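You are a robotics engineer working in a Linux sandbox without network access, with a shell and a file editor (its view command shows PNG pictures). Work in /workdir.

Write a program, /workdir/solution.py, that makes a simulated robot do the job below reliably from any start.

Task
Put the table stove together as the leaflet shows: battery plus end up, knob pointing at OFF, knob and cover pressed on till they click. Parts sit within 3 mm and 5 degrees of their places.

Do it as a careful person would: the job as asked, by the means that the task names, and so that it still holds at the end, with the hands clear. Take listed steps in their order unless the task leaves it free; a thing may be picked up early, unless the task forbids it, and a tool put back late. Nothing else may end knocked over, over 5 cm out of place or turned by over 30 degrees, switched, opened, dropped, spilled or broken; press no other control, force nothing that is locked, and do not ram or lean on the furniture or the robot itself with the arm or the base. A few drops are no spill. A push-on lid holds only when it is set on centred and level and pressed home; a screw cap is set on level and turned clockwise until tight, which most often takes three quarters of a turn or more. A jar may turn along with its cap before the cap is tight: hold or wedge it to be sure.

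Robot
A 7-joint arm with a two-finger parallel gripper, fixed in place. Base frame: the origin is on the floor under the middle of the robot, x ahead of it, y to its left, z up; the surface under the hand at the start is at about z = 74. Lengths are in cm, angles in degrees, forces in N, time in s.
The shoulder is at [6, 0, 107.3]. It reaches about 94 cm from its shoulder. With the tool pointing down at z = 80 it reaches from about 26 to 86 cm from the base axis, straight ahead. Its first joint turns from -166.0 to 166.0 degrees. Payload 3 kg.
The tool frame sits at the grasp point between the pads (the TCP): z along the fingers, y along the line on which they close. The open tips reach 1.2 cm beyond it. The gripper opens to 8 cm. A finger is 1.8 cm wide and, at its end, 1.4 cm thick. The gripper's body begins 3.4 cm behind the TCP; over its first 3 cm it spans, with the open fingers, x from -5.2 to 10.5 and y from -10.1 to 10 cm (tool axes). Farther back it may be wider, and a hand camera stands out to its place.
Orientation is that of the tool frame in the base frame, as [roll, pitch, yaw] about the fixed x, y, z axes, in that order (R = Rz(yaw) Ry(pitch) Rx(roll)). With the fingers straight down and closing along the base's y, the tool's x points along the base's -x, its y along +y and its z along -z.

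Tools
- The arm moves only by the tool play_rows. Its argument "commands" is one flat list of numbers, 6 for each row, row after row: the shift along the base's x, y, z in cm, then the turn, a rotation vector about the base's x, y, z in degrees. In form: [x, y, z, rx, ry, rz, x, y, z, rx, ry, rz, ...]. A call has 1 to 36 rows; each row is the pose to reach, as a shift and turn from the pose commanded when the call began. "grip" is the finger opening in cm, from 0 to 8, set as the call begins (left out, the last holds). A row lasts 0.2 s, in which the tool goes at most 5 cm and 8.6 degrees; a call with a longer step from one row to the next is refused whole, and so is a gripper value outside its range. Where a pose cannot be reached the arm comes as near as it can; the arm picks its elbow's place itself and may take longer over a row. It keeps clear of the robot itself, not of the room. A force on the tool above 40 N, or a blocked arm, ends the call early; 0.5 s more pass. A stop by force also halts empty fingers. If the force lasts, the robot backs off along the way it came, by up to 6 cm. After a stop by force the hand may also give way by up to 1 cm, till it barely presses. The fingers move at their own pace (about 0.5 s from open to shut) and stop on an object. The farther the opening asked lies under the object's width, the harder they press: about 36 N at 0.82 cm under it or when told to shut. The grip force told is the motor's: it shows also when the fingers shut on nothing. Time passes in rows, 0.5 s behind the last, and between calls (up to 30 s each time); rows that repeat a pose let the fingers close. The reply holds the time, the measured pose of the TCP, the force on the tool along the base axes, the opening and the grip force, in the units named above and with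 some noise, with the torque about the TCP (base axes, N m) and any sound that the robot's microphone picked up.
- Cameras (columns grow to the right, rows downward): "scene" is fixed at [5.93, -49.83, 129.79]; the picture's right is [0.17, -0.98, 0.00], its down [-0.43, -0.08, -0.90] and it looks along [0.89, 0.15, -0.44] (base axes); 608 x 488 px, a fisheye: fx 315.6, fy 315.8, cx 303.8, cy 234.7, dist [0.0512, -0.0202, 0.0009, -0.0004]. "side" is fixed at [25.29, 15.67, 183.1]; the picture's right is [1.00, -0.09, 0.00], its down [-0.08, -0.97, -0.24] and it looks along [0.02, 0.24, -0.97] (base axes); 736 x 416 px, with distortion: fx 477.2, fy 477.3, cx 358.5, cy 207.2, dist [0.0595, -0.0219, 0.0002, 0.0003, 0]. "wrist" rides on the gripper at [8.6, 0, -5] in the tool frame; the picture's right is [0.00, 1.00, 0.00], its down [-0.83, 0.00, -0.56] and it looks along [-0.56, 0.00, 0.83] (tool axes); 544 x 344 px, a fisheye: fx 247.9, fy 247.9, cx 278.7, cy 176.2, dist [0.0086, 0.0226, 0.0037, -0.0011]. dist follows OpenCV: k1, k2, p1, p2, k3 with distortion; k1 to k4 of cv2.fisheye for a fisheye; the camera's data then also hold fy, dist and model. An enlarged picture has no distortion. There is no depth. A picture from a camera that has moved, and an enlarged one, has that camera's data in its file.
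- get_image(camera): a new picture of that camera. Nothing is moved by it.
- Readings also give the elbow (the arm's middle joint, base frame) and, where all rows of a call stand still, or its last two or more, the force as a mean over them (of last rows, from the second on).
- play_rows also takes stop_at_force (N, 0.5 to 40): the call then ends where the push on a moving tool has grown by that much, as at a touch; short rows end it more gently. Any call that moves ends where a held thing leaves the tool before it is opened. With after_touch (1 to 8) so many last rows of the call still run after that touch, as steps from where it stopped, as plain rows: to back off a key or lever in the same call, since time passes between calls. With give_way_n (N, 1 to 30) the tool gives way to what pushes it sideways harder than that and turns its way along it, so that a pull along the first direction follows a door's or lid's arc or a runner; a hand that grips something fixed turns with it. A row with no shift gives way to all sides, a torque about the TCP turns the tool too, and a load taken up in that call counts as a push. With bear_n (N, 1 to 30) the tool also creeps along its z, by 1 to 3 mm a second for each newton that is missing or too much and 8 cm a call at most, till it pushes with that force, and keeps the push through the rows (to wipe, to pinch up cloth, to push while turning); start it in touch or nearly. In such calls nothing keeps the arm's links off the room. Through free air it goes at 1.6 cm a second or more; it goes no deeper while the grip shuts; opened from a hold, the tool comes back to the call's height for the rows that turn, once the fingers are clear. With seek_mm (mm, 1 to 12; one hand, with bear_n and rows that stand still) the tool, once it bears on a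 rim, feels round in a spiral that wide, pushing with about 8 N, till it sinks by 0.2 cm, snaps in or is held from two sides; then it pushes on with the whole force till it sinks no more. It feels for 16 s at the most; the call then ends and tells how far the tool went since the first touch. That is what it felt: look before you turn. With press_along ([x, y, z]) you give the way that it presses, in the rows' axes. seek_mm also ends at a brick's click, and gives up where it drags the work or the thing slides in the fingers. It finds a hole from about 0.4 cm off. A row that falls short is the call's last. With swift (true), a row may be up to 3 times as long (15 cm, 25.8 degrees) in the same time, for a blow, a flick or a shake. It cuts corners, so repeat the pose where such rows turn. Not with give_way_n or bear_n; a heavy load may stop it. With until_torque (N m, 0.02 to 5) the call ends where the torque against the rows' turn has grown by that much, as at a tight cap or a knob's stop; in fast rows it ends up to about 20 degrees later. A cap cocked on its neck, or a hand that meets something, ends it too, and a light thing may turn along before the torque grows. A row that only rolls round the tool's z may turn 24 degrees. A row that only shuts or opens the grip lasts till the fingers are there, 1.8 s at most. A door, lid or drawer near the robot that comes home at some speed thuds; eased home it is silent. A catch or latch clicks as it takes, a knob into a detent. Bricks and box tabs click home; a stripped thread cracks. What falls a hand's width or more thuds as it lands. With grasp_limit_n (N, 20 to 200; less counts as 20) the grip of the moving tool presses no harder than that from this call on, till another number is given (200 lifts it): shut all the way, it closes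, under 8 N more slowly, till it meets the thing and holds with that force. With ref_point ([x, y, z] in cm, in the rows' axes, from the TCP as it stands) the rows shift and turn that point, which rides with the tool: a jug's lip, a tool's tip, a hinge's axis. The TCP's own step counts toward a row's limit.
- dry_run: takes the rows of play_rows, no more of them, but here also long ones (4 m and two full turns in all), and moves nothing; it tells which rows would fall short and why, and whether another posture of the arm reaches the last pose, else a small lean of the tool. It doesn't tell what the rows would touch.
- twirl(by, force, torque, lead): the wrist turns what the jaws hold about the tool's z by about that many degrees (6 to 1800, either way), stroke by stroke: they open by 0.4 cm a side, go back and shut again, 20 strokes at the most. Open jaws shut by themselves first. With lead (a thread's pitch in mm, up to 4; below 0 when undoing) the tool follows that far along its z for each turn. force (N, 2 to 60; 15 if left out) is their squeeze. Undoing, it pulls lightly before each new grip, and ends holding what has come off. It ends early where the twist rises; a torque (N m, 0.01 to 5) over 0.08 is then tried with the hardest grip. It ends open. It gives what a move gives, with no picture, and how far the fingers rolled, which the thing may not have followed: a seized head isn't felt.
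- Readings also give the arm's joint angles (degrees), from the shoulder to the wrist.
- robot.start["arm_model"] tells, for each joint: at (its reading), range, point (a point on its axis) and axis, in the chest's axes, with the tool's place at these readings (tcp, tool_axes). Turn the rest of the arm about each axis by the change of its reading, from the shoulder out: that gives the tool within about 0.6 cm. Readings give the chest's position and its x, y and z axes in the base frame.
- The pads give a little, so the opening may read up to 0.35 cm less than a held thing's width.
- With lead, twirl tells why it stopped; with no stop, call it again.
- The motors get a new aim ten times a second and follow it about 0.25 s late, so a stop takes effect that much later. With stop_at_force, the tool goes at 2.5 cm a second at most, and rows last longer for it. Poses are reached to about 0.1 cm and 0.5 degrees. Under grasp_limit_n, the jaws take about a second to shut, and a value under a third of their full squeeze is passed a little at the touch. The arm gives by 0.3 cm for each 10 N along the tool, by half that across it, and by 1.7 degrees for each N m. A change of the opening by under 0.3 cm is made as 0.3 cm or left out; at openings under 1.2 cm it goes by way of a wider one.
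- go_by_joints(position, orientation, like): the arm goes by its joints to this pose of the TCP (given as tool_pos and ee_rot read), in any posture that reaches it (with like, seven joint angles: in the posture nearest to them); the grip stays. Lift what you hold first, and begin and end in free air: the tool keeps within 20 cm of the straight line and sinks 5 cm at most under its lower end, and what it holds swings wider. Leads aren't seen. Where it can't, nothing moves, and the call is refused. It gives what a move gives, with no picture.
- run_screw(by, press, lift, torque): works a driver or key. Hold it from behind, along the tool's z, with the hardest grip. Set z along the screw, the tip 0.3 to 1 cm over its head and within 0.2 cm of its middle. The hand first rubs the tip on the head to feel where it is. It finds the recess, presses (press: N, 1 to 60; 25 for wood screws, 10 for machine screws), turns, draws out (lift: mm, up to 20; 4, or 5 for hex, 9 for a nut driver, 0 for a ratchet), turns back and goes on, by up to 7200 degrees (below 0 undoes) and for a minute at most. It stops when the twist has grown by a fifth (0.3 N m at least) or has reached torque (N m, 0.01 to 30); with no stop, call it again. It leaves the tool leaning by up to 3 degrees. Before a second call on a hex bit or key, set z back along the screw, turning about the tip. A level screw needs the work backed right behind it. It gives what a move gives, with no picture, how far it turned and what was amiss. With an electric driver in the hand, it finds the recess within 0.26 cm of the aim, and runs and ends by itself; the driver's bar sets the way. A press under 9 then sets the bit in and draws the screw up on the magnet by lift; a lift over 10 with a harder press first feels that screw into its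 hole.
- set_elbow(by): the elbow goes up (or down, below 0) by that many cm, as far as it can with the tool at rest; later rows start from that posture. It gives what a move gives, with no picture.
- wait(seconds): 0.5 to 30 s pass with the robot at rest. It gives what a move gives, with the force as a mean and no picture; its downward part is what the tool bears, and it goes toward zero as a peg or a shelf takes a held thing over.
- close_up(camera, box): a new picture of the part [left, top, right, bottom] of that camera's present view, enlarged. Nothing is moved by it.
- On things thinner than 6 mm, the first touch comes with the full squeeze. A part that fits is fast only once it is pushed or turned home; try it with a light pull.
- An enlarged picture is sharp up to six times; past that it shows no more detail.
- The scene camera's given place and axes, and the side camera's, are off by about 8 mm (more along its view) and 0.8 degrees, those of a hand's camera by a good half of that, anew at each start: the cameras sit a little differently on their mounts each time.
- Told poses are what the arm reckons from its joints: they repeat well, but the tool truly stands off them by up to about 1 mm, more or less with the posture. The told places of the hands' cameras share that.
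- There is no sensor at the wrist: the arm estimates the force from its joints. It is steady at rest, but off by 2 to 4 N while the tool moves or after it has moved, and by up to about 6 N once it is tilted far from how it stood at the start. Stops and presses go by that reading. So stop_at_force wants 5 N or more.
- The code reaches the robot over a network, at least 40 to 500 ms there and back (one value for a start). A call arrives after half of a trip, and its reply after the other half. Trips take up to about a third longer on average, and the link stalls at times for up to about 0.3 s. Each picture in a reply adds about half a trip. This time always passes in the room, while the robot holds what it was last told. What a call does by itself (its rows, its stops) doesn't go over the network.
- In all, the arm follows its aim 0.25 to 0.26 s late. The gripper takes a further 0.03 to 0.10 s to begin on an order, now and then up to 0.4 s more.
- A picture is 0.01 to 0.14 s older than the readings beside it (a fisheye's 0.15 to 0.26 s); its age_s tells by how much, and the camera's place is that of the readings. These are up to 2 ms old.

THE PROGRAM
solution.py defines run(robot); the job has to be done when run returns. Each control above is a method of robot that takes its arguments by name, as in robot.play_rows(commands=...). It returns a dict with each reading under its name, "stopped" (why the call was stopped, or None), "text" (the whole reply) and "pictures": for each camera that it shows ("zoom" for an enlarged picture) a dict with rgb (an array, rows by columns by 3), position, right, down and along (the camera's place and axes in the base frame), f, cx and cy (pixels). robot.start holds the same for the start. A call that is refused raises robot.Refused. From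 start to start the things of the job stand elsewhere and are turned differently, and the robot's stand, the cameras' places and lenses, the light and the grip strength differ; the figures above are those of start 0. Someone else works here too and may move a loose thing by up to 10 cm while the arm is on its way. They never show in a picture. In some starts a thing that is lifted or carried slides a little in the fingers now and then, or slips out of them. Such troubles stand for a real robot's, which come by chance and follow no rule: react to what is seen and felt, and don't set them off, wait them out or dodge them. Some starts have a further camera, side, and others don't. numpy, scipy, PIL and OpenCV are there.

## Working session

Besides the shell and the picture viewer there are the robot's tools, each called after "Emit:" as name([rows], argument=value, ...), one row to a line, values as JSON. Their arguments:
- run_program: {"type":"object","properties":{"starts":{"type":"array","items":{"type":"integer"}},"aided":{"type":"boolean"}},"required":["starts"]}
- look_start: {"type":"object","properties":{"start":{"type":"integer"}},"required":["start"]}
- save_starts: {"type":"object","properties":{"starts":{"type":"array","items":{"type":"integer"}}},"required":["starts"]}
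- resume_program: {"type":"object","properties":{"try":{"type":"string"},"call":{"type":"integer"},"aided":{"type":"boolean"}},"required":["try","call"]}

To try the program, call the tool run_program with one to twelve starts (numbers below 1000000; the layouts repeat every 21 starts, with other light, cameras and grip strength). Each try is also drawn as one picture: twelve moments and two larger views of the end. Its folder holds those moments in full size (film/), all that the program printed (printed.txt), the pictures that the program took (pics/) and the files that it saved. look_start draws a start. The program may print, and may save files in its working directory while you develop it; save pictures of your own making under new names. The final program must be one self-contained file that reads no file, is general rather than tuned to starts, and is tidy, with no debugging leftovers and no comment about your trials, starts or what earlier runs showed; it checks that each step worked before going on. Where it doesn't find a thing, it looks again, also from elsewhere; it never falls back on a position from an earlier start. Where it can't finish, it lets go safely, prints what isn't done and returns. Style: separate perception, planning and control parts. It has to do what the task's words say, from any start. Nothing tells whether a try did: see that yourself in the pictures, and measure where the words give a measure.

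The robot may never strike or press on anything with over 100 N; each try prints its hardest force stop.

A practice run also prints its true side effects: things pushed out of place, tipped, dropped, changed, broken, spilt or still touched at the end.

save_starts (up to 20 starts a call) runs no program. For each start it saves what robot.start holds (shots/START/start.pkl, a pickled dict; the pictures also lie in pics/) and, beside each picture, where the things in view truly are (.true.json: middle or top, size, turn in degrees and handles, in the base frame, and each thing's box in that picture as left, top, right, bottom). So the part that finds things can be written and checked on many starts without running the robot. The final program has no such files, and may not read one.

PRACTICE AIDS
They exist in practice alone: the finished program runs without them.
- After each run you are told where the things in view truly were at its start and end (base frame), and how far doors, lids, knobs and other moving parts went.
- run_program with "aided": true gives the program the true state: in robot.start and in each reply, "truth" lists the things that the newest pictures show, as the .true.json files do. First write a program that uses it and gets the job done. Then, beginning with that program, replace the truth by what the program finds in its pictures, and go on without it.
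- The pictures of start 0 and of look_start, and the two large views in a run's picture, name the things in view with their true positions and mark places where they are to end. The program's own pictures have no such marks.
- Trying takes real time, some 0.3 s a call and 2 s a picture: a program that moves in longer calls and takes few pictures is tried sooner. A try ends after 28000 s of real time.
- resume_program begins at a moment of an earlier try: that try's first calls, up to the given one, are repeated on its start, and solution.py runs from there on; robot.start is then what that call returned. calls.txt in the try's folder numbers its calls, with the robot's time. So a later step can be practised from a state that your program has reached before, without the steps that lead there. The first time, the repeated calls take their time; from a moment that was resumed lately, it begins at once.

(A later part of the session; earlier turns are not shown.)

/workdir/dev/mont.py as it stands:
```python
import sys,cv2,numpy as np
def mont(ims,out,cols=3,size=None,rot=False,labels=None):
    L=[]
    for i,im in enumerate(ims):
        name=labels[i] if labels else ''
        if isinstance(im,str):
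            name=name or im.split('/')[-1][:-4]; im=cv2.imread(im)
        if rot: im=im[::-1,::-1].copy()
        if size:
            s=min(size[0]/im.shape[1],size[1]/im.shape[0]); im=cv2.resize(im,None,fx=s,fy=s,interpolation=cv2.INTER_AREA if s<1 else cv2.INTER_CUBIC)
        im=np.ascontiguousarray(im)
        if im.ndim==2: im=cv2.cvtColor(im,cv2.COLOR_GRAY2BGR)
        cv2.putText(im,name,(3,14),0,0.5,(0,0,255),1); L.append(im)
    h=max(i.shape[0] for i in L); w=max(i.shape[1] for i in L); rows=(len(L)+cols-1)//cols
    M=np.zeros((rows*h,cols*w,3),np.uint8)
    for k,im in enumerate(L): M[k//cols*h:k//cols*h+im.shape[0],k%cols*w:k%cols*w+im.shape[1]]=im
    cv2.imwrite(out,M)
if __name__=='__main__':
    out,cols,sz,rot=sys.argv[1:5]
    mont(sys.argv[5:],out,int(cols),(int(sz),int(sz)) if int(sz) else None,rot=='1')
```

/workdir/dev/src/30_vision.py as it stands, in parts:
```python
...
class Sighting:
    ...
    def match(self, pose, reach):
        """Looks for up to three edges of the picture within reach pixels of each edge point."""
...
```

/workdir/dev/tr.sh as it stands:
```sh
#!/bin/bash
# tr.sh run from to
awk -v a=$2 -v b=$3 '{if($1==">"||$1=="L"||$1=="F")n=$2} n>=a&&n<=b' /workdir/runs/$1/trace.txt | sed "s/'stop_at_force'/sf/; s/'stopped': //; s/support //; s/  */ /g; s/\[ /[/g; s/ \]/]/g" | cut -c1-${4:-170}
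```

Emit:
run_program(starts=[10,11,12,13,14,15,17,18], aided=true)

```text
start 10: the program ran to its end; ended at 1085 s after 545 calls; force stops 0; side effects: none; picture: runs/024_start10/film.png
truly, at the start (base frame, cm): table stove middle [38.0, 38.0, 77.5], turned -45.0 degrees; igniter middle [40.1, 14.5, 76.2], turned 56.0 degrees; flame probe middle [47.4, 19.1, 76.4], turned -148.0 degrees; burner head middle [11.9, 43.7, 76.3], turned 78.0 degrees; flame ring middle [18.0, 50.9, 74.7], turned 109.0 degrees; centre cap middle [58.6, 23.7, 76.2], turned 22.0 degrees; drip pan middle [20.1, 71.1, 75.0], turned 129.0 degrees; support fin middle [61.9, 29.6, 78.7], turned 42.0 degrees; support fin middle [65.3, 25.9, 78.7], turned 42.0 degrees; support fin middle [68.6, 22.2, 78.7], turned 42.0 degrees; support fin middle [72.0, 18.5, 78.7], turned 42.0 degrees; battery middle [25.8, 58.5, 77.1], turned 117.0 degrees; battery cover middle [61.0, 7.8, 75.4], turned 46.0 degrees; stove knob middle [34.9, 16.9, 75.4], turned 102.0 degrees
truly, at the end (base frame, cm): table stove middle [38.0, 38.0, 77.5], turned -45.0 degrees; igniter middle [35.8, 43.2, 81.6], turned 70.0 degrees; flame probe middle [38.2, 40.7, 81.8], turned 77.0 degrees; burner head middle [34.7, 39.6, 81.7], turned 3.0 degrees; flame ring middle [34.6, 39.6, 83.4], turned 19.0 degrees; centre cap middle [34.7, 39.6, 84.1], turned 52.0 degrees; drip pan middle [34.7, 39.6, 80.0], turned 71.0 degrees; support fin middle [42.1, 39.6, 82.7], turned 0.0 degrees; support fin middle [34.6, 47.1, 82.7], turned 90.0 degrees; support fin middle [27.2, 39.6, 82.7], turned 180.0 degrees; support fin middle [34.6, 32.1, 82.7], turned -90.0 degrees; battery middle [49.2, 33.2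, 78.3], turned 115.0 degrees; battery cover middle [49.1, 33.3, 80.5], turned 105.0 degrees; stove knob middle [40.9, 25.1, 80.6], turned -45.0 degrees
The stove is put together.
VERDICT ok
real 1658s cpu 157s

start 11: the program ran to its end; ended at 1021 s after 535 calls; force stops 0; side effects: none; picture: runs/024_start11/film.png
truly, at the start (base frame, cm): table stove middle [39.6, 46.9, 77.5], turned -44.0 degrees; igniter middle [27.0, 37.1, 76.2], turned 47.0 degrees; flame probe middle [56.7, 28.0, 77.4], turned -54.0 degrees; burner head middle [5.9, 76.2, 76.3], turned 163.0 degrees; flame ring middle [13.7, 50.4, 74.7], turned -127.0 degrees; centre cap middle [62.7, 14.6, 75.2], turned 155.0 degrees; drip pan middle [19.4, 67.4, 75.0], turned -50.0 degrees; support fin middle [59.8, 37.7, 78.7], turned 46.0 degrees; support fin middle [63.4, 34.3, 78.7], turned 46.0 degrees; support fin middle [67.0, 30.8, 78.7], turned 46.0 degrees; support fin middle [70.6, 27.4, 78.7], turned 46.0 degrees; battery middle [8.0, 55.5, 77.1], turned 178.0 degrees; battery cover middle [55.5, 16.8, 75.4], turned -23.0 degrees; stove knob middle [43.4, 18.8, 75.4], turned 103.0 degrees
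truly, at the end (base frame, cm): table stove middle [39.6, 46.9, 77.5], turned -44.0 degrees; igniter middle [37.1, 52.0, 81.6], turned 78.0 degrees; flame probe middle [39.7, 49.6, 81.8], turned 37.0 degrees; burner head middle [36.1, 48.3, 81.7], turned 120.0 degrees; flame ring middle [36.1, 48.3, 83.4], turned -51.0 degrees; centre cap middle [36.1, 48.4, 84.0], turned -144.0 degrees; drip pan middle [36.1, 48.4, 80.0], turned -107.0 degrees; support fin middle [43.6, 48.6, 82.7], turned 2.0 degrees; support fin middle [35.9, 55.9, 82.7], turned 91.0 degrees; support fin middle [28.7, 48.2, 82.7], turned -179.0 degrees; support fin middle [36.3, 40.9, 82.7], turned -89.0 degrees; battery cover middle [50.8, 42.5, 80.5], turned 23.0 degrees; stove knob middle [42.8, 34.1, 80.6], turned -44.0 degrees
The stove is put together.
VERDICT ok
real 1620s cpu 145s

start 12: the simulator could not run this start; take another

start 13: the simulator could not run this start; take another

start 14: the program ran to its end; ended at 2674 s after 1009 calls; force stops 0; side effects: none; picture: runs/024_start14/film.png
truly, at the start (base frame, cm): table stove middle [43.9, 41.7, 77.5], turned -43.0 degrees; igniter middle [68.7, 13.6, 77.2], turned 72.0 degrees; flame probe middle [56.5, 11.8, 76.4], turned 96.0 degrees; burner head middle [13.3, 80.2, 76.3], turned 123.0 degrees; flame ring middle [11.1, 59.3, 74.7], turned 142.0 degrees; centre cap middle [68.4, 36.7, 75.2], turned -30.0 degrees; drip pan middle [27.7, 69.5, 75.0], turned -155.0 degrees; support fin middle [64.2, 26.9, 78.7], turned 49.0 degrees; support fin middle [68.0, 23.6, 78.7], turned 49.0 degrees; support fin middle [71.8, 20.4, 78.7], turned 49.0 degrees; support fin middle [75.6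, 17.1, 78.7], turned 49.0 degrees; battery middle [18.7, 46.8, 77.1], turned -14.0 degrees; battery cover middle [62.6, 6.8, 75.4], turned -77.0 degrees; stove knob middle [48.9, 13.8, 75.4], turned -144.0 degrees
truly, at the end (base frame, cm): table stove middle [43.9, 41.7, 77.5], turned -43.0 degrees; igniter middle [41.4, 46.7, 81.6], turned 89.0 degrees; flame probe middle [44.0, 44.4, 81.8], turned 67.0 degrees; burner head middle [40.5, 43.2, 81.7], turned 80.0 degrees; flame ring middle [40.5, 43.2, 83.4], turned 114.0 degrees; centre cap middle [40.5, 43.2, 84.1], turned 2.0 degrees; drip pan middle [40.5, 43.1, 80.0], turned 177.0 degrees; support fin middle [47.9, 43.3, 82.7], turned 2.0 degrees; support fin middle [40.2, 50.6, 82.7], turned 92.0 degrees; support fin middle [33.0, 42.8, 82.7], turned -178.0 degrees; support fin middle [40.7, 35.7, 82.7], turned -88.0 degrees; battery middle [55.1, 37.3, 78.3], turned -27.0 degrees; battery cover middle [55.2, 37.3, 80.5], turned -15.0 degrees; stove knob middle [15.3, 63.1, 75.4], turned 106.0 degrees
Not finished: the knob could not be fitted. Not fitted: knob.
VERDICT ['knob 47.12 131']
real 2907s cpu 386s

start 15: the program crashed; ended at 998 s after 365 calls; force stops 0; side effects: none; picture: runs/024_start15/film.png
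truly, at the start (base frame, cm): table stove middle [38.3, 38.3, 77.5], turned -45.0 degrees; igniter middle [57.1, 3.9, 76.2], turned -34.0 degrees; flame probe middle [58.4, 8.4, 76.4], turned 32.0 degrees; burner head middle [16.3, 74.3, 76.3], turned 164.0 degrees; flame ring middle [4.0, 59.9, 74.7], turned -106.0 degrees; centre cap middle [71.0, 9.0, 75.2], turned 55.0 degrees; drip pan middle [23.8, 59.4, 75.0], turned -51.0 degrees; support fin middle [59.3, 29.6, 78.7], turned 40.0 degrees; support fin middle [62.5, 25.7, 78.7], turned 40.0 degrees; support fin middle [65.7, 21.9, 78.7], turned 40.0 degrees; support fin middle [68.9, 18.0, 78.7], turned 40.0 degrees; battery middle [13.1, 42.8, 77.1], turned 149.0 degrees; battery cover middle [49.6, 12.0, 75.4], turned -132.0 degrees; stove knob middle [42.2, 14.7, 75.4], turned -14.0 degrees; parts stand middle [62.0, 22.1, 75.2], turned -50.0 degrees
truly, at the end (base frame, cm): table stove middle [38.3, 38.3, 77.5], turned -45.0 degrees; igniter middle [36.0, 43.4, 81.6], turned 10.0 degrees; flame probe middle [38.5, 41.0, 81.8], turned 2.0 degrees; burner head middle [34.9, 39.9, 81.7], turned 104.0 degrees; flame ring middle [34.8, 39.9, 83.4], turned -136.0 degrees; centre cap middle [34.9, 39.9, 84.2], turned 57.0 degrees; drip pan middle [34.9, 39.9, 80.0], turned -109.0 degrees; support fin middle [42.4, 39.8, 82.7], turned 0.0 degrees; support fin middle [61.5, 25.0, 78.5], turned 41.0 degrees; support fin middle [65.0, 21.3, 78.6], turned 41.0 degrees; support fin middle [68.2, 17.5, 78.5], turned 41.0 degrees; battery middle [13.1, 42.8, 77.1], turned 149.0 degrees; battery cover middle [49.6, 12.0, 75.4], turned -132.0 degrees; stove knob middle [42.2, 14.7, 75.4], turned -14.0 degrees
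Not finished: the support fin could not be fitted. Not fitted: support fin, support fin, support fin, battery, battery cover, knob.
Traceback (most recent call last):
  File "solution.py", line 2257, in run
    _R.append(_Rob(robot)); t = _time.time(); _run(_R[0]); _verdict(); print(f'real {_time.time() - t:.0f}s cpu {_time.process_time():.0f}s')
                                                           ~~~~~~~~^^
  File "solution.py", line 2247, in _verdict
    st = j.world.get(STOVE); j.scout.stand_at(j.planner.kinematics.azimuth(st.middle), 40); j.scout.camera.take(j.scout.camera.whole)
                             ~~~~~~~~~~~~~~~~^^^^^^^^^^^^^^^^^^^^^^^^^^^^^^^^^^^^^^^^^^^^^
  File "solution.py", line 1721, in stand_at
    self.arm.go(self.planner.crossing(self.arm.aim, goal, TABLE + 31, bow))
    ~~~~~~~~~~~^^^^^^^^^^^^^^^^^^^^^^^^^^^^^^^^^^^^^^^^^^^^^^^^^^^^^^^^^^^^
  File "solution.py", line 1648, in go
    raise Setback(f"the arm did not get through ({stopped or 'it fell short'})")
<run_path>.Setback: the arm did not get through (it fell short)

start 17: the program ran to its end; ended at 1166 s after 594 calls; force stops 0; side effects: none; picture: runs/024_start17/film.png
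truly, at the start (base frame, cm): table stove middle [38.0, 38.0, 77.5], turned -45.0 degrees; igniter middle [56.7, 10.5, 76.2], turned 59.0 degrees; flame probe middle [68.6, 29.1, 76.4], turned 85.0 degrees; burner head middle [9.7, 47.5, 76.3], turned 108.0 degrees; flame ring middle [1.8, 69.2, 74.7], turned -33.0 degrees; centre cap middle [48.4, 17.1, 75.2], turned -137.0 degrees; drip pan middle [22.5, 57.1, 75.0], turned 137.0 degrees; support fin middle [58.1, 27.7, 78.7], turned 45.0 degrees; support fin middle [61.7, 24.2, 78.7], turned 45.0 degrees; support fin middle [65.2, 20.6, 78.7], turned 45.0 degrees; support fin middle [68.7, 17.1, 78.7], turned 45.0 degrees; battery middle [35.4, 66.7, 77.1], turned 42.0 degrees; battery cover middle [57.1, 1.5, 75.4], turned -85.0 degrees; stove knob middle [41.8, 15.1, 75.4], turned -142.0 degrees; parts stand middle [61.5, 20.5, 75.2], turned -45.0 degrees
truly, at the end (base frame, cm): table stove middle [38.0, 38.0, 77.5], turned -45.0 degrees; igniter middle [35.7, 43.1, 81.6], turned 105.0 degrees; flame probe middle [38.2, 40.7, 81.8], turned 39.0 degrees; burner head middle [34.7, 39.5, 81.7], turned 50.0 degrees; flame ring middle [34.7, 39.5, 83.4], turned -78.0 degrees; centre cap middle [34.7, 39.6, 84.0], turned -157.0 degrees; drip pan middle [34.7, 39.6, 80.0], turned 73.0 degrees; support fin middle [42.2, 39.6, 82.7], turned 0.0 degrees; support fin middle [34.6, 47.1, 82.7], turned 89.0 degrees; support fin middle [27.2, 39.6, 82.7], turned 180.0 degrees; support fin middle [34.6, 32.1, 82.7], turned -90.0 degrees; battery middle [49.2, 33.3, 78.3], turned 58.0 degrees; battery cover middle [49.1, 33.3, 80.5], turned -11.0 degrees; stove knob middle [40.9, 25.1, 80.6], turned -45.0 degrees
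The stove is put together.
VERDICT ok
real 1771s cpu 159s

start 18: the program ran to its end; ended at 1175 s after 572 calls; force stops 0; side effects: none; picture: runs/024_start18/film.png
truly, at the start (base frame, cm): table stove middle [27.7, 44.1, 77.5], turned 134.0 degrees; igniter middle [46.2, 50.5, 76.2], turned -178.0 degrees; flame probe middle [56.6, 8.7, 76.4], turned 96.0 degrees; burner head middle [5.8, 55.9, 76.3], turned -26.0 degrees; flame ring middle [0.6, 67.2, 74.7], turned -79.0 degrees; centre cap middle [39.0, 29.0, 75.2], turned 3.0 degrees; drip pan middle [18.6, 78.4, 75.0], turned -32.0 degrees; support fin middle [50.6, 36.4, 78.7], turned 46.0 degrees; support fin middle [54.2, 33.0, 78.7], turned 46.0 degrees; support fin middle [57.8, 29.5, 78.7], turned 46.0 degrees; support fin middle [61.4, 26.1, 78.7], turned 46.0 degrees; battery middle [-6.5, 62.4, 77.1], turned 90.0 degrees; battery cover middle [43.3, 14.8, 75.4], turned -19.0 degrees; stove knob middle [37.1, 22.5, 75.4], turned -151.0 degrees
truly, at the end (base frame, cm): table stove middle [27.7, 44.1, 77.5], turned 134.0 degrees; igniter middle [29.9, 39.0, 81.6], turned -134.0 degrees; flame probe middle [27.5, 41.5, 81.8], turned -130.0 degrees; burner head middle [31.1, 42.6, 81.7], turned -71.0 degrees; flame ring middle [31.0, 42.6, 83.4], turned -80.0 degrees; centre cap middle [31.1, 42.6, 84.0], turned -72.0 degrees; drip pan middle [31.1, 42.6, 80.0], turned -108.0 degrees; support fin middle [23.6, 42.6, 82.7], turned 179.0 degrees; support fin middle [30.9, 35.1, 82.7], turned -90.0 degrees; support fin middle [38.5, 42.4, 82.7], turned 0.0 degrees; support fin middle [31.1, 50.1, 82.7], turned 89.0 degrees; battery middle [16.6, 49.0, 78.3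], turned 59.0 degrees; battery cover middle [16.6, 49.0, 80.5], turned 26.0 degrees; stove knob middle [50.2, 38.3, 76.4], turned 139.0 degrees
Not finished: the knob could not be fitted. Not fitted: knob.
VERDICT ['knob 31.79 180']
real 1721s cpu 147s
```

```bash
cd /workdir/dev; cat > sm.sh <<'E'
#!/bin/bash
# summary of the setbacks and searches of a run
for d in /workdir/runs/$1*; do [ -f $d/trace.txt ] || continue; echo -n "== $(basename $d): "; awk '/^ >/{n=$2} /^Trying/{print n, substr($0,15,62)} /^  F/{match($0,/[0-9]+s [^;]*/); s=substr($0,RSTART,RLENGTH); sub(/^[0-9]+s /,"",s); print $2 "F", s}' $d/trace.txt | sed -E 's/the |support |centre |burner |flame //g; s/did not get through/stuck/; s/is not where it was/gone/; s/slipped out of fingers/SLIP/; s/did not find its seat/no seat/; s/\.$//; s/  */ /g' | tr '\n' ';'; echo; done
E
./sm.sh 024
```

```text
== 024_start10: 48F 0.43 [40.2 14.4 76.3] 0;55F 0.65 [40.2 14.4 76.2] 0;
== 024_start11: 
== 024_start12: 
== 024_start13: 
== 024_start14: 525 knob has shifted in fingers;545 knob SLIP;554F 0.76 [15.5 64.3 75.3] 135;561F 0.71 [15.5 64.3 75.4] 131;591F 0.79 [15.1 63.1 75.3] 135;597F 0.73 [15.1 63.1 75.4] 131;628F 0.83 [15.8 63. 75.3] 135;636F 0.68 [15.8 63. 75.4] 131;665F 0.55 [15.7 63.2 75.3] 135;672F 0.71 [15.2 63.1 75.4] 131;703F 0.50 [15.7 63.2 75.3] 135;710F 0.69 [15.3 62.9 75.4] 131;748F 0.63 [15.6 63.3 75.3] 135;754F 0.73 [15.3 63.2 75.4] 131;784F 0.73 [15.3 63.2 75.3] 135;790F 0.77 [15.2 63.2 75.4] 131;825F 0.52 [15.5 63.2 75.3] 135;836F 0.67 [15.2 63.1 75.4] 131;865F 0.71 [15.2 62.9 75.3] 135;874F 0.67 [15.2 62.8 75.4] 131;903F 0.53 [15.6 63.3 75.3] 135;910F 0.73 [15.2 63.2 75.4] 131;941F 0.71 [15.3 63.2 75.4] 131;948F 0.71 [15.3 63.2 75.4] 131;963 knob SLIP;974F 0.69 [15. 64. 75.4] 131;981F 0.71 [15.1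 64. 75.4] 131;
== 024_start15: 308 fin SLIP;317F 0.58 [63.6 40.1 78. ] 113;323F 0.45 [62.8 41.9 78.6] 136;335 fingers missed fin;345F 0.48 [63. 42.6 78.2] 103;351F 0.54 [61. 44.5 78.5] 127;349 there is no room to take fin;352 there is no room to take fin;353 there is no room to take fin;354 there is no room to take fin;355 there is no room to take fin;356 there is no room to take fin;357 there is no room to take fin;358 there is no room to take fin;359 there is no room to take fin;360 there is no room to take fin;361 there is no room to take fin;362 there is no room to take fin;
== 024_start17: 44F 0.36 [56.8 10.5 76.3] 0;52F 0.57 [56.8 10.5 76.3] 0;
== 024_start18: 492 arm stuck (it fell short);497 arm stuck (it fell short);502 arm stuck (it fell short);507 arm stuck (it fell short);514 arm stuck (it fell short);519 arm stuck (it fell short);524 arm stuck (it fell short);529 arm stuck (it fell short);534 arm stuck (it fell short);539 arm stuck (it fell short);544 arm stuck (it fell short);549 arm stuck (it fell short);554 arm stuck (it fell short);559 arm stuck (it fell short);
```

```bash
cd /workdir/dev; ./tr.sh 024_start14 508 546 150 | grep -v fit_stove; ./tr.sh 024_start14 561 586 150 | grep -v "^ F"; echo; ./tr.sh 024_start18 474 497 260 | grep -v fit_stove
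```

```text
 > 508 t=1222 n=11 [55.16 37.35 89.13] F [0. -2.1 -0.6] w 5.97 0.1 
 L 511 look_on_seat battery cover 0.77 [0.04 -0.01 -0.05] [0. -0. 0.] err [-0.01 0.09 0.06] yaw -15.0 tilt 0 0.1
 G knob cost 0.0 w 4.0 open 5.8 roll -33 pitch -0 (3.1s)
 > 512 t=1234 n=15 [48.98 13.87 83.39] F [1.4 -1.3 1.2] w 5.97 0.1 J [46 13 -26 146 15 23 -44]
 > 513 t=1236 n=4 {'grip': 5.80002656193472} [48.98 13.87 83.39] F [1.4 -1.3 1.2] w 5.97 0.1 J [46 13 -26 146 15 23 -44]
 L 517 look_at knob 0.86 [-0.02 0. -0.01] [0. 0. -0.7] err [0.09 0.06 0.03] yaw -144.0 tilt 0 0.0
 > 518 t=1246 n=20 {sf: 8} [49.03 13.88 75.41] F [-0.6 -1.8 2.4] w 5.97 0.1 
 L 520 look_at knob 0.86 [0.01 0.01 -0.04] [0. 0. -0.3] err [0.07 0.07 0.07] yaw -144.0 tilt 0 0.0
 > 521 t=1251 n=4 {'grip': 0} [49.03 13.88 75.41] F [-0.6 -1.9 2.4] w 4.16 31.6 
 > 522 t=1254 n=7 [49.01 13.87 77.2] F [-0.4 -0.3 -0.1] w 4.16 31.5 
 L 524 look_in_hand knob 0.79 [0.02 -0.01 -0.02] [0.2 0.3 0.6] err [-0.03 0.02 0.07] yaw -143.0 tilt 0 0.4
 > 525 t=1269 n=21 {sf: 10} [47.34 29.03 83.66] F [3.1 -2.7 4.9] w 4.02 31.8 
 L 532 look_in_hand knob 0.22 [0.77 -0.09 0.69] [3.4 8.5 -3.6] err [-0.63 0.34 1.12] yaw -45.0 tilt 48 9.3
 L 534 look_in_hand knob 0.28 [2.22 -0.01 0.62] [0.2 68.7 0.2] err [-0.32 0.18 0.31] yaw -45.0 tilt 48 68.9
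Trying again: the knob has shifted in the fingers.
 > 535 t=1283 n=7 [47.21 29. 87.42] F [-0.3 -1.8 -0.1] w 4.02 30.8 
 L 537 look_in_hand knob 0.18 [-0.7 -0.14 -0.03] [4.9 2.3 -1.9] err [-1.77 0.95 1.93] yaw -45.0 tilt 48 5.5
 L 539 look_in_hand knob 0.32 [2.13 -0.01 0.63] [0.1 67.2 -0.2] err [-0.39 0.19 0.39] yaw -45.0 tilt 48 67.2
 > 540 t=1311 n=22 {sf: 10} [15.38 62.33 84.91] F [-1.2 -2.6 2.3] w 4.02 31.5 
 > 541 t=1313 n=3 {sf: 10} [15.4 62.32 84.89] F [-1.5 -2.3 2.2] w 4.02 31.5 
 > 544 t=1321 n=22 {sf: 5} [15.45 62.36 80.55] F [-1.3 -2. 1.9] w 4.02 31.2 
 > 545 t=1324 n=19 {sf: 5} [15.48 62.37 78.74] F [-1.3 -3.2 3.1] w 0.0 23.0 {'row 10: the held thing left the tool; the commanded pose is now the meas
Trying again: the knob slipped out of the fingers.
 > 546 t=1327 n=7 [15.54 62.4 82.72] F [-1.3 -2.3 1.7] w 0.0 22.5 
 G knob cost 0.6 w 4.0 open 5.8 roll -36 pitch -15 (4.3s)
 > 562 t=1379 n=22 [15.74 63.89 84.52] F [-1.4 -2.8 2.7] w 7.94 0.1 
 > 563 t=1382 n=5 [15.67 63.93 84.53] F [1. 0.7 0.7] w 7.94 0.0 
 > 564 t=1384 n=4 {'grip': 5.8} [15.67 63.93 84.53] F [1. 0.7 0.7] w 5.75 0.0 
 L 568 look_at knob 0.92 [0.03 0.01 -0.03] [0. 0. -0.1] err [-0.02 0.07 0.04] yaw 118.0 tilt 131 131.3
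 > 569 t=1394 n=20 {sf: 8} [15.69 63.89 76.53] F [-2.2 -2.8 2.6] w 5.75 0.0 
 L 571 look_at knob 0.96 [0.01 0.01 -0.] [0. 0. -0.] err [-0.02 0.06 0.04] yaw 118.0 tilt 131 131.3
 > 572 t=1400 n=4 {'grip': 0} [15.69 63.89 76.53] F [-2.3 -2.8 2.6] w 3.94 32.2 
 > 573 t=1402 n=7 [15.69 63.87 78.31] F [-0.6 0.1 0.6] w 3.94 31.4 
 L 575 look_in_hand knob 0.87 [-0. 0. -0.] [-0.1 0.3 0.] err [-0.01 0.04 0.02] yaw 118.0 tilt 131 131.6
 > 576 t=1411 n=13 {sf: 10} [16.33 60.04 84.51] F [-0.3 1.6 1.5] w 3.94 32.5 J [45 32 33 129 4 2 -44]
 > 579 t=1419 n=22 {sf: 5} [16.35 60.06 80.22] F [-1.5 0.5 0.8] w 3.94 32.5 J [48 38 30 127 3 -2 -44]
 > 580 t=1425 n=19 {sf: 5} [16.31 60.08 76.61] F [-0.1 0.6 1.6] w 3.94 31.5 {'row 19: FORCE; LINE'} J [50 43 27 125 2 -5 -45]
 > 581 t=1426 n=2 [16.32 60.08 76.61] F [-0.1 0.7 1.4] w 3.94 32.3 J [50 43 27 125 2 -5 -45]
 > 582 t=1428 n=4 {'grip': 5.84} [16.32 60.08 76.61] F [0. 0.7 1.4] w 5.86 0.1 J [50 43 27 125 2 -5 -45]
 > 583 t=1432 n=11 [16.32 60.07 84.61] F [-1.3 -0.3 0.1] w 5.86 0.0 J [45 32 33 129 3 3 -43]
 > 584 t=1434 n=5 [16.32 60.07 84.61] F [-1.2 -0.4 0.1] w 5.86 0.1 J [45 32 33 129 3 3 -43]
 > 585 t=1436 n=4 {'grip': 8} [16.32 60.06 84.61] F [-1.2 -0.4 0.] w 7.99 0.1 J [45 32 33 129 3 3 -43]
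 > 586 t=1440 n=13 [16.14 55.18 94.93] F [-1. 0.2 2.8] w 7.99 0.0 

 L 477 look_at knob 0.83 [0.04 0.02 0.] [-0.3 0. 0.7] err [0.02 0.11 0.03] yaw -151.0 tilt 0 0.0
 > 478 t=1006 n=22 {sf: 8} [37.13 22.62 78.65] F [1.3 0.3 3.2] w 5.68 0.0 J [157 -27 -124 159 40 -7 79]
 > 479 t=1009 n=9 {sf: 8} [37.14 22.6 75.65] F [-0.7 -0.3 2.4] w 5.68 0.0 J [161 -35 -129 157 39 -13 77]
 L 485 look_at knob 0.83 [-0.02 -0.02 -0.05] [0. 0. -0.1] err [-0. 0.07 0.06] yaw -151.0 tilt 0 0.0
 > 486 t=1016 n=4 {'grip': 0} [37.15 22.6 75.64] F [-0.7 -0.3 2.4] w 3.92 32.2 J [161 -35 -129 157 39 -13 77]
 > 487 t=1019 n=7 [37.08 22.62 77.42] F [1.4 0.3 2.3] w 3.92 31.8 J [159 -30 -126 159 40 -10 78]
 L 489 look_in_hand knob 0.79 [0.03 0.01 -0.02] [0. 0.2 -0.7] err [-0.02 0.01 0.07] yaw -151.0 tilt 0 0.3
 > 490 t=1032 n=22 {sf: 10} [50.2 41.86 82.15] F [-2. 0.2 1.4] w 3.92 32.2 {'out of reach, approached as far as the arm can': 'row 18 (row 18: joint 1, 2 at its end (1 is at the shoulder); short by 1.2 cm and 7.0 degrees)'} J [164 -99 -88 92 -80 100 68]
 > 491 t=1033 n=22 {sf: 10} [50.2 41.85 82.13] F [-1.7 1.4 1.] w 3.92 32.0 {'out of reach, approached as far as the arm can': 'row 1 (row 1: joint 1, 2 at its end (1 is at the shoulder); short by 1.1 cm and 6.0 degrees)'} J [164 -98 -89 92 -79 99 67]
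 > 492 t=1034 n=6 {sf: 10} [49.7 41.81 82.12] F [-1.2 -0.1 0.6] w 3.92 32.2 {'out of reach, approached as far as the arm can': 'row 1 (row 1: joint 1, 2 at its end (1 is at the shoulder); short by 0.5 cm and 2.0 degrees)'} J [164 -97 -90 93 -79 99 66]
Trying again: the arm did not get through (it fell short).
 > 493 t=1036 n=7 [49.65 41.75 86.14] F [-0.5 -0.2 -0.5] w 3.92 32.5 J [164 -90 -91 94 -72 97 66]
 L 495 look_in_hand knob 0.80 [-0.01 0. 0.01] [-0.2 -0.2 0.6] err [0.06 0.06 0.08] yaw -47.0 tilt 0 0.3
 > 496 t=1041 n=22 {sf: 10} [49.61 41.78 89.53] F [-0.8 1.1 0.3] w 3.92 32.3 {'out of reach, approached as far as the arm can': 'row 2 (row 2: joint 1 at its end (1 is at the shoulder); short by 1.1 cm and 6.0 degrees)'} J [164 -83 -92 94 -65 96 64]
 > 497 t=1042 n=8 {sf: 10} [49.55 41.77 89.52] F [0.6 0. -0.1] w 3.92 32.0 {'out of reach, approached as far as the arm can': 'row 1 (row 1: joint 1 at its end (1 is at the shoulder); short by 1.1 cm and 7.0 degrees)'} J [164 -84 -91 94 -66 97 64]
Trying again: the arm did not get through (it fell short).
```

```bash
cd /workdir/dev; ./tr.sh 024_start15 300 336 150 | grep -v "^ F"; grep "^  F" ../runs/024_start15/trace.txt | sed 's/.*{/{/'; tail -3 ../runs/024_start15/trace.txt | cut -c1-250; cd ../runs; python /workdir/dev/mont.py /workdir/tmp/m.png 4 400 0 024_start15/ov/{317,323}_{0,1}.jpg 024_start15/ov/351_{0,1}.jpg $(ls 024_start14/ov/52[0-9]_0.jpg | tail -2)
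```

```text
 L 303 look_at fin 0.83 [0.07 -0.09 0.01] [0. -0. -0.4] err [-0.03 -0.04 -0.01] yaw 40.0 tilt 0 0.0
 > 304 t=591 n=20 {sf: 8} [62.46 25.64 81.76] F [1.4 -1.3 -0.1] w 7.94 0.0 
 L 306 look_at fin 0.85 [-0.09 -0.01 0.01] [-0. 0. 0.9] err [0. -0.09 -0.02] yaw 40.0 tilt 0 0.0
 > 307 t=594 n=4 {'grip': 0} [62.46 25.64 81.76] F [1.4 -1.3 -0.1] w 6.56 30.1 
 > 308 t=597 n=7 [62.62 25.81 83.94] F [1.9 0.1 1.3] w 0.0 16.0 {'row 7: the held thing left the tool; the commanded pose is now the measured one'}
Trying again: the fin slipped out of the fingers.
 > 309 t=600 n=7 [62.59 25.78 87.84] F [1.4 -0.9 -0.4] w 0.0 16.0 
 > 310 t=602 n=5 [62.59 25.78 87.83] F [1.4 -1. -0.4] w 0.0 15.9 
 > 311 t=604 n=4 {'grip': 8} [62.59 25.78 87.83] F [1.4 -1. -0.4] w 8.0 0.0 
 > 312 t=608 n=18 [60.44 24.85 95.08] F [1. -0.1 -0.8] w 8.0 0.1 
 > 315 t=615 n=19 [65.75 22.21 95.08] F [0.4 -2.2 0.9] w 8.0 0.1 
 > 318 t=648 n=20 [61.87 40.73 91.19] F [1.4 -1.2 -1.1] w 8.0 0.0 
 > 321 t=653 n=10 [56.04 36.46 89.24] F [0.5 -1.3 0.4] w 8.0 0.1 
 G fin cost 4.9 w 0.5 open 2.3 roll 104 pitch -9 (16.9s)
 > 324 t=684 n=22 [57.98 39.73 90.66] F [0.3 -1.3 -0.1] w 8.0 0.2 
 > 325 t=686 n=4 {'grip': 2.3} [57.98 39.73 90.66] F [0.3 -1.4 -0.1] w 2.24 0.1 
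 L 329 look_at fin 0.57 [0.05 -0.05 -0.01] [-0.2 -0.5 1.] err [1.23 16.9 0.07] yaw 41.0 tilt 13 136.2
 > 330 t=695 n=22 {sf: 8} [61.09 41.07 82.35] F [2.1 -0.4 -0.8] w 2.24 0.1 
 > 331 t=697 n=4 [61.1 41.07 82.48] F [2. -0.5 -0.3] w 2.24 0.1 
 L 333 look_at fin 0.47 [-0.07 0.13 0.05] [0.4 1.2 -2.4] err [1.33 16.97 0.07] yaw 41.0 tilt 13 136.2
 > 334 t=701 n=4 {'grip': 0} [61.1 41.07 82.48] F [2.1 -0.5 -0.3] w 0.0 20.2 
 > 335 t=703 n=4 {'grip': 2.3} [61.1 41.07 82.48] F [2. -0.5 -0.4] w 2.3 0.1 
Trying again: the fingers missed the fin.
 > 336 t=705 n=7 [59.46 40.42 86.1] F [0.7 -0.5 -0.1] w 2.3 0.0 
{'name': 'support fin', 'centre': [61.5, 25.0, 78.5], 'size': [6.6, 0.5, 7.4], 'yaw': 41.0, 'tilt': 13, 'foot_top_z': [74.2, 82.9]}
{'name': 'support fin', 'centre': [61.5, 25.0, 78.5], 'size': [6.6, 0.5, 7.4], 'yaw': 41.0, 'tilt': 13, 'foot_top_z': [74.2, 82.9]}
{'name': 'support fin', 'centre': [61.5, 25.0, 78.5], 'size': [6.6, 0.5, 7.4], 'yaw': 41.0, 'tilt': 13, 'foot_top_z': [74.2, 82.9]}
{'name': 'support fin', 'centre': [61.5, 25.0, 78.5], 'size': [6.6, 0.5, 7.4], 'yaw': 41.0, 'tilt': 13, 'foot_top_z': [74.2, 82.9]}
Not finished: the support fin could not be fitted. Not fitted: support fin, support fin, support fin, battery, battery cover, knob.
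 > 364 t=993 n=4  [ 57.97  42.28 133.54] F [0.8 0.  0. ] w 8.0 0.0 
 > 365 t=998 n=20  [ 31.67  30.51 108.85] F [ 1.6  0.  -0.9] w 8.0 0.0 
```

View /workdir/tmp/m.png

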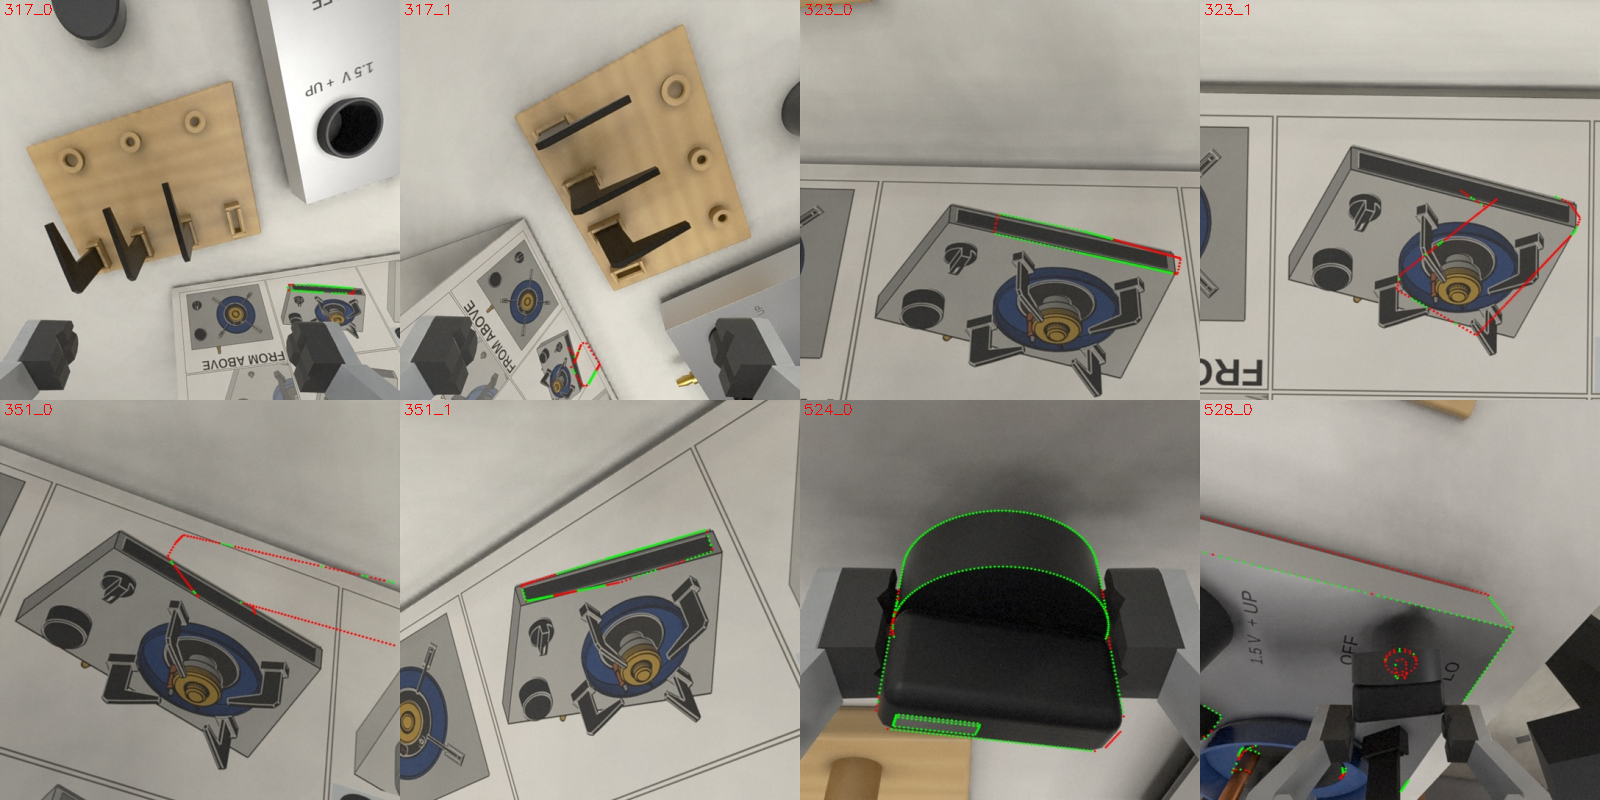

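```bash
cd /workdir/runs; grep "^ >" 024_start18/trace.txt | awk '$2>=425 && $2<=473' | sed -E 's/ F \[[^]]*\]//; s/\{[^}]*\}//g; s/t=[0-9]+//; s/  */ /g' | grep -v "n=[245] " | cut -c1-100; for d in 024_start1[014578]; do echo -n "$d: "; grep -o "J \[.*" $d/trace.txt | tr -d '[]' | awk '{a=$4<0?-$4:$4; if(a>m)m=a; if (a>45) c++} END{print m, c}'; done
```

```text
 > 428 n=16 [16.6 49.03 82.54] w 3.19 32.2 J [108 21 -28 136 22 27 -28]
 > 431 n=11 [16.67 48.99 90.52] w 4.21 0.0 J [112 9 -33 137 9 36 -19]
 > 435 n=22 [43.37 14.77 84.08] w 4.21 0.1 J [ 83 9 -57 155 22 22 -40]
 > 436 n=1 [43.36 14.78 84.08] w 4.21 0.0 J [ 83 9 -57 155 22 22 -40]
 > 442 n=20 [43.32 14.82 76.08] w 6.79 0.1 J [ 60 25 -28 149 53 14 -63]
 > 446 n=7 [43.38 14.83 77.84] w 4.99 32.0 J [ 64 22 -32 150 48 16 -58]
 > 449 n=22 [19.24 48.53 90.01] w 4.99 31.5 J [107 10 -32 136 9 36 -20]
 > 456 n=9 [16.61 49.01 82.86] w 4.99 32.1 J [106 20 -26 136 20 27 -27]
 > 463 n=20 [16.62 49.05 81.22] w 4.99 31.5 
 > 464 n=22 [16.58 49.02 81.09] w 4.99 32.3 
 > 467 n=11 [16.65 48.94 89.06] w 6.0 0.1 J [108 10 -30 137 10 34 -19]
 > 471 n=22 [29.84 31.91 89.27] w 6.0 0.0 J [ 98 -6 -48 154 14 34 62]
 > 472 n=20 [37.09 22.58 89.28] w 6.0 0.0 J [ 81 -14 -49 165 26 15 98]
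024_start10: 31 
024_start11: 32 
024_start14: 130 54
024_start15: 35 
024_start17: 28 
024_start18: 129 79
```

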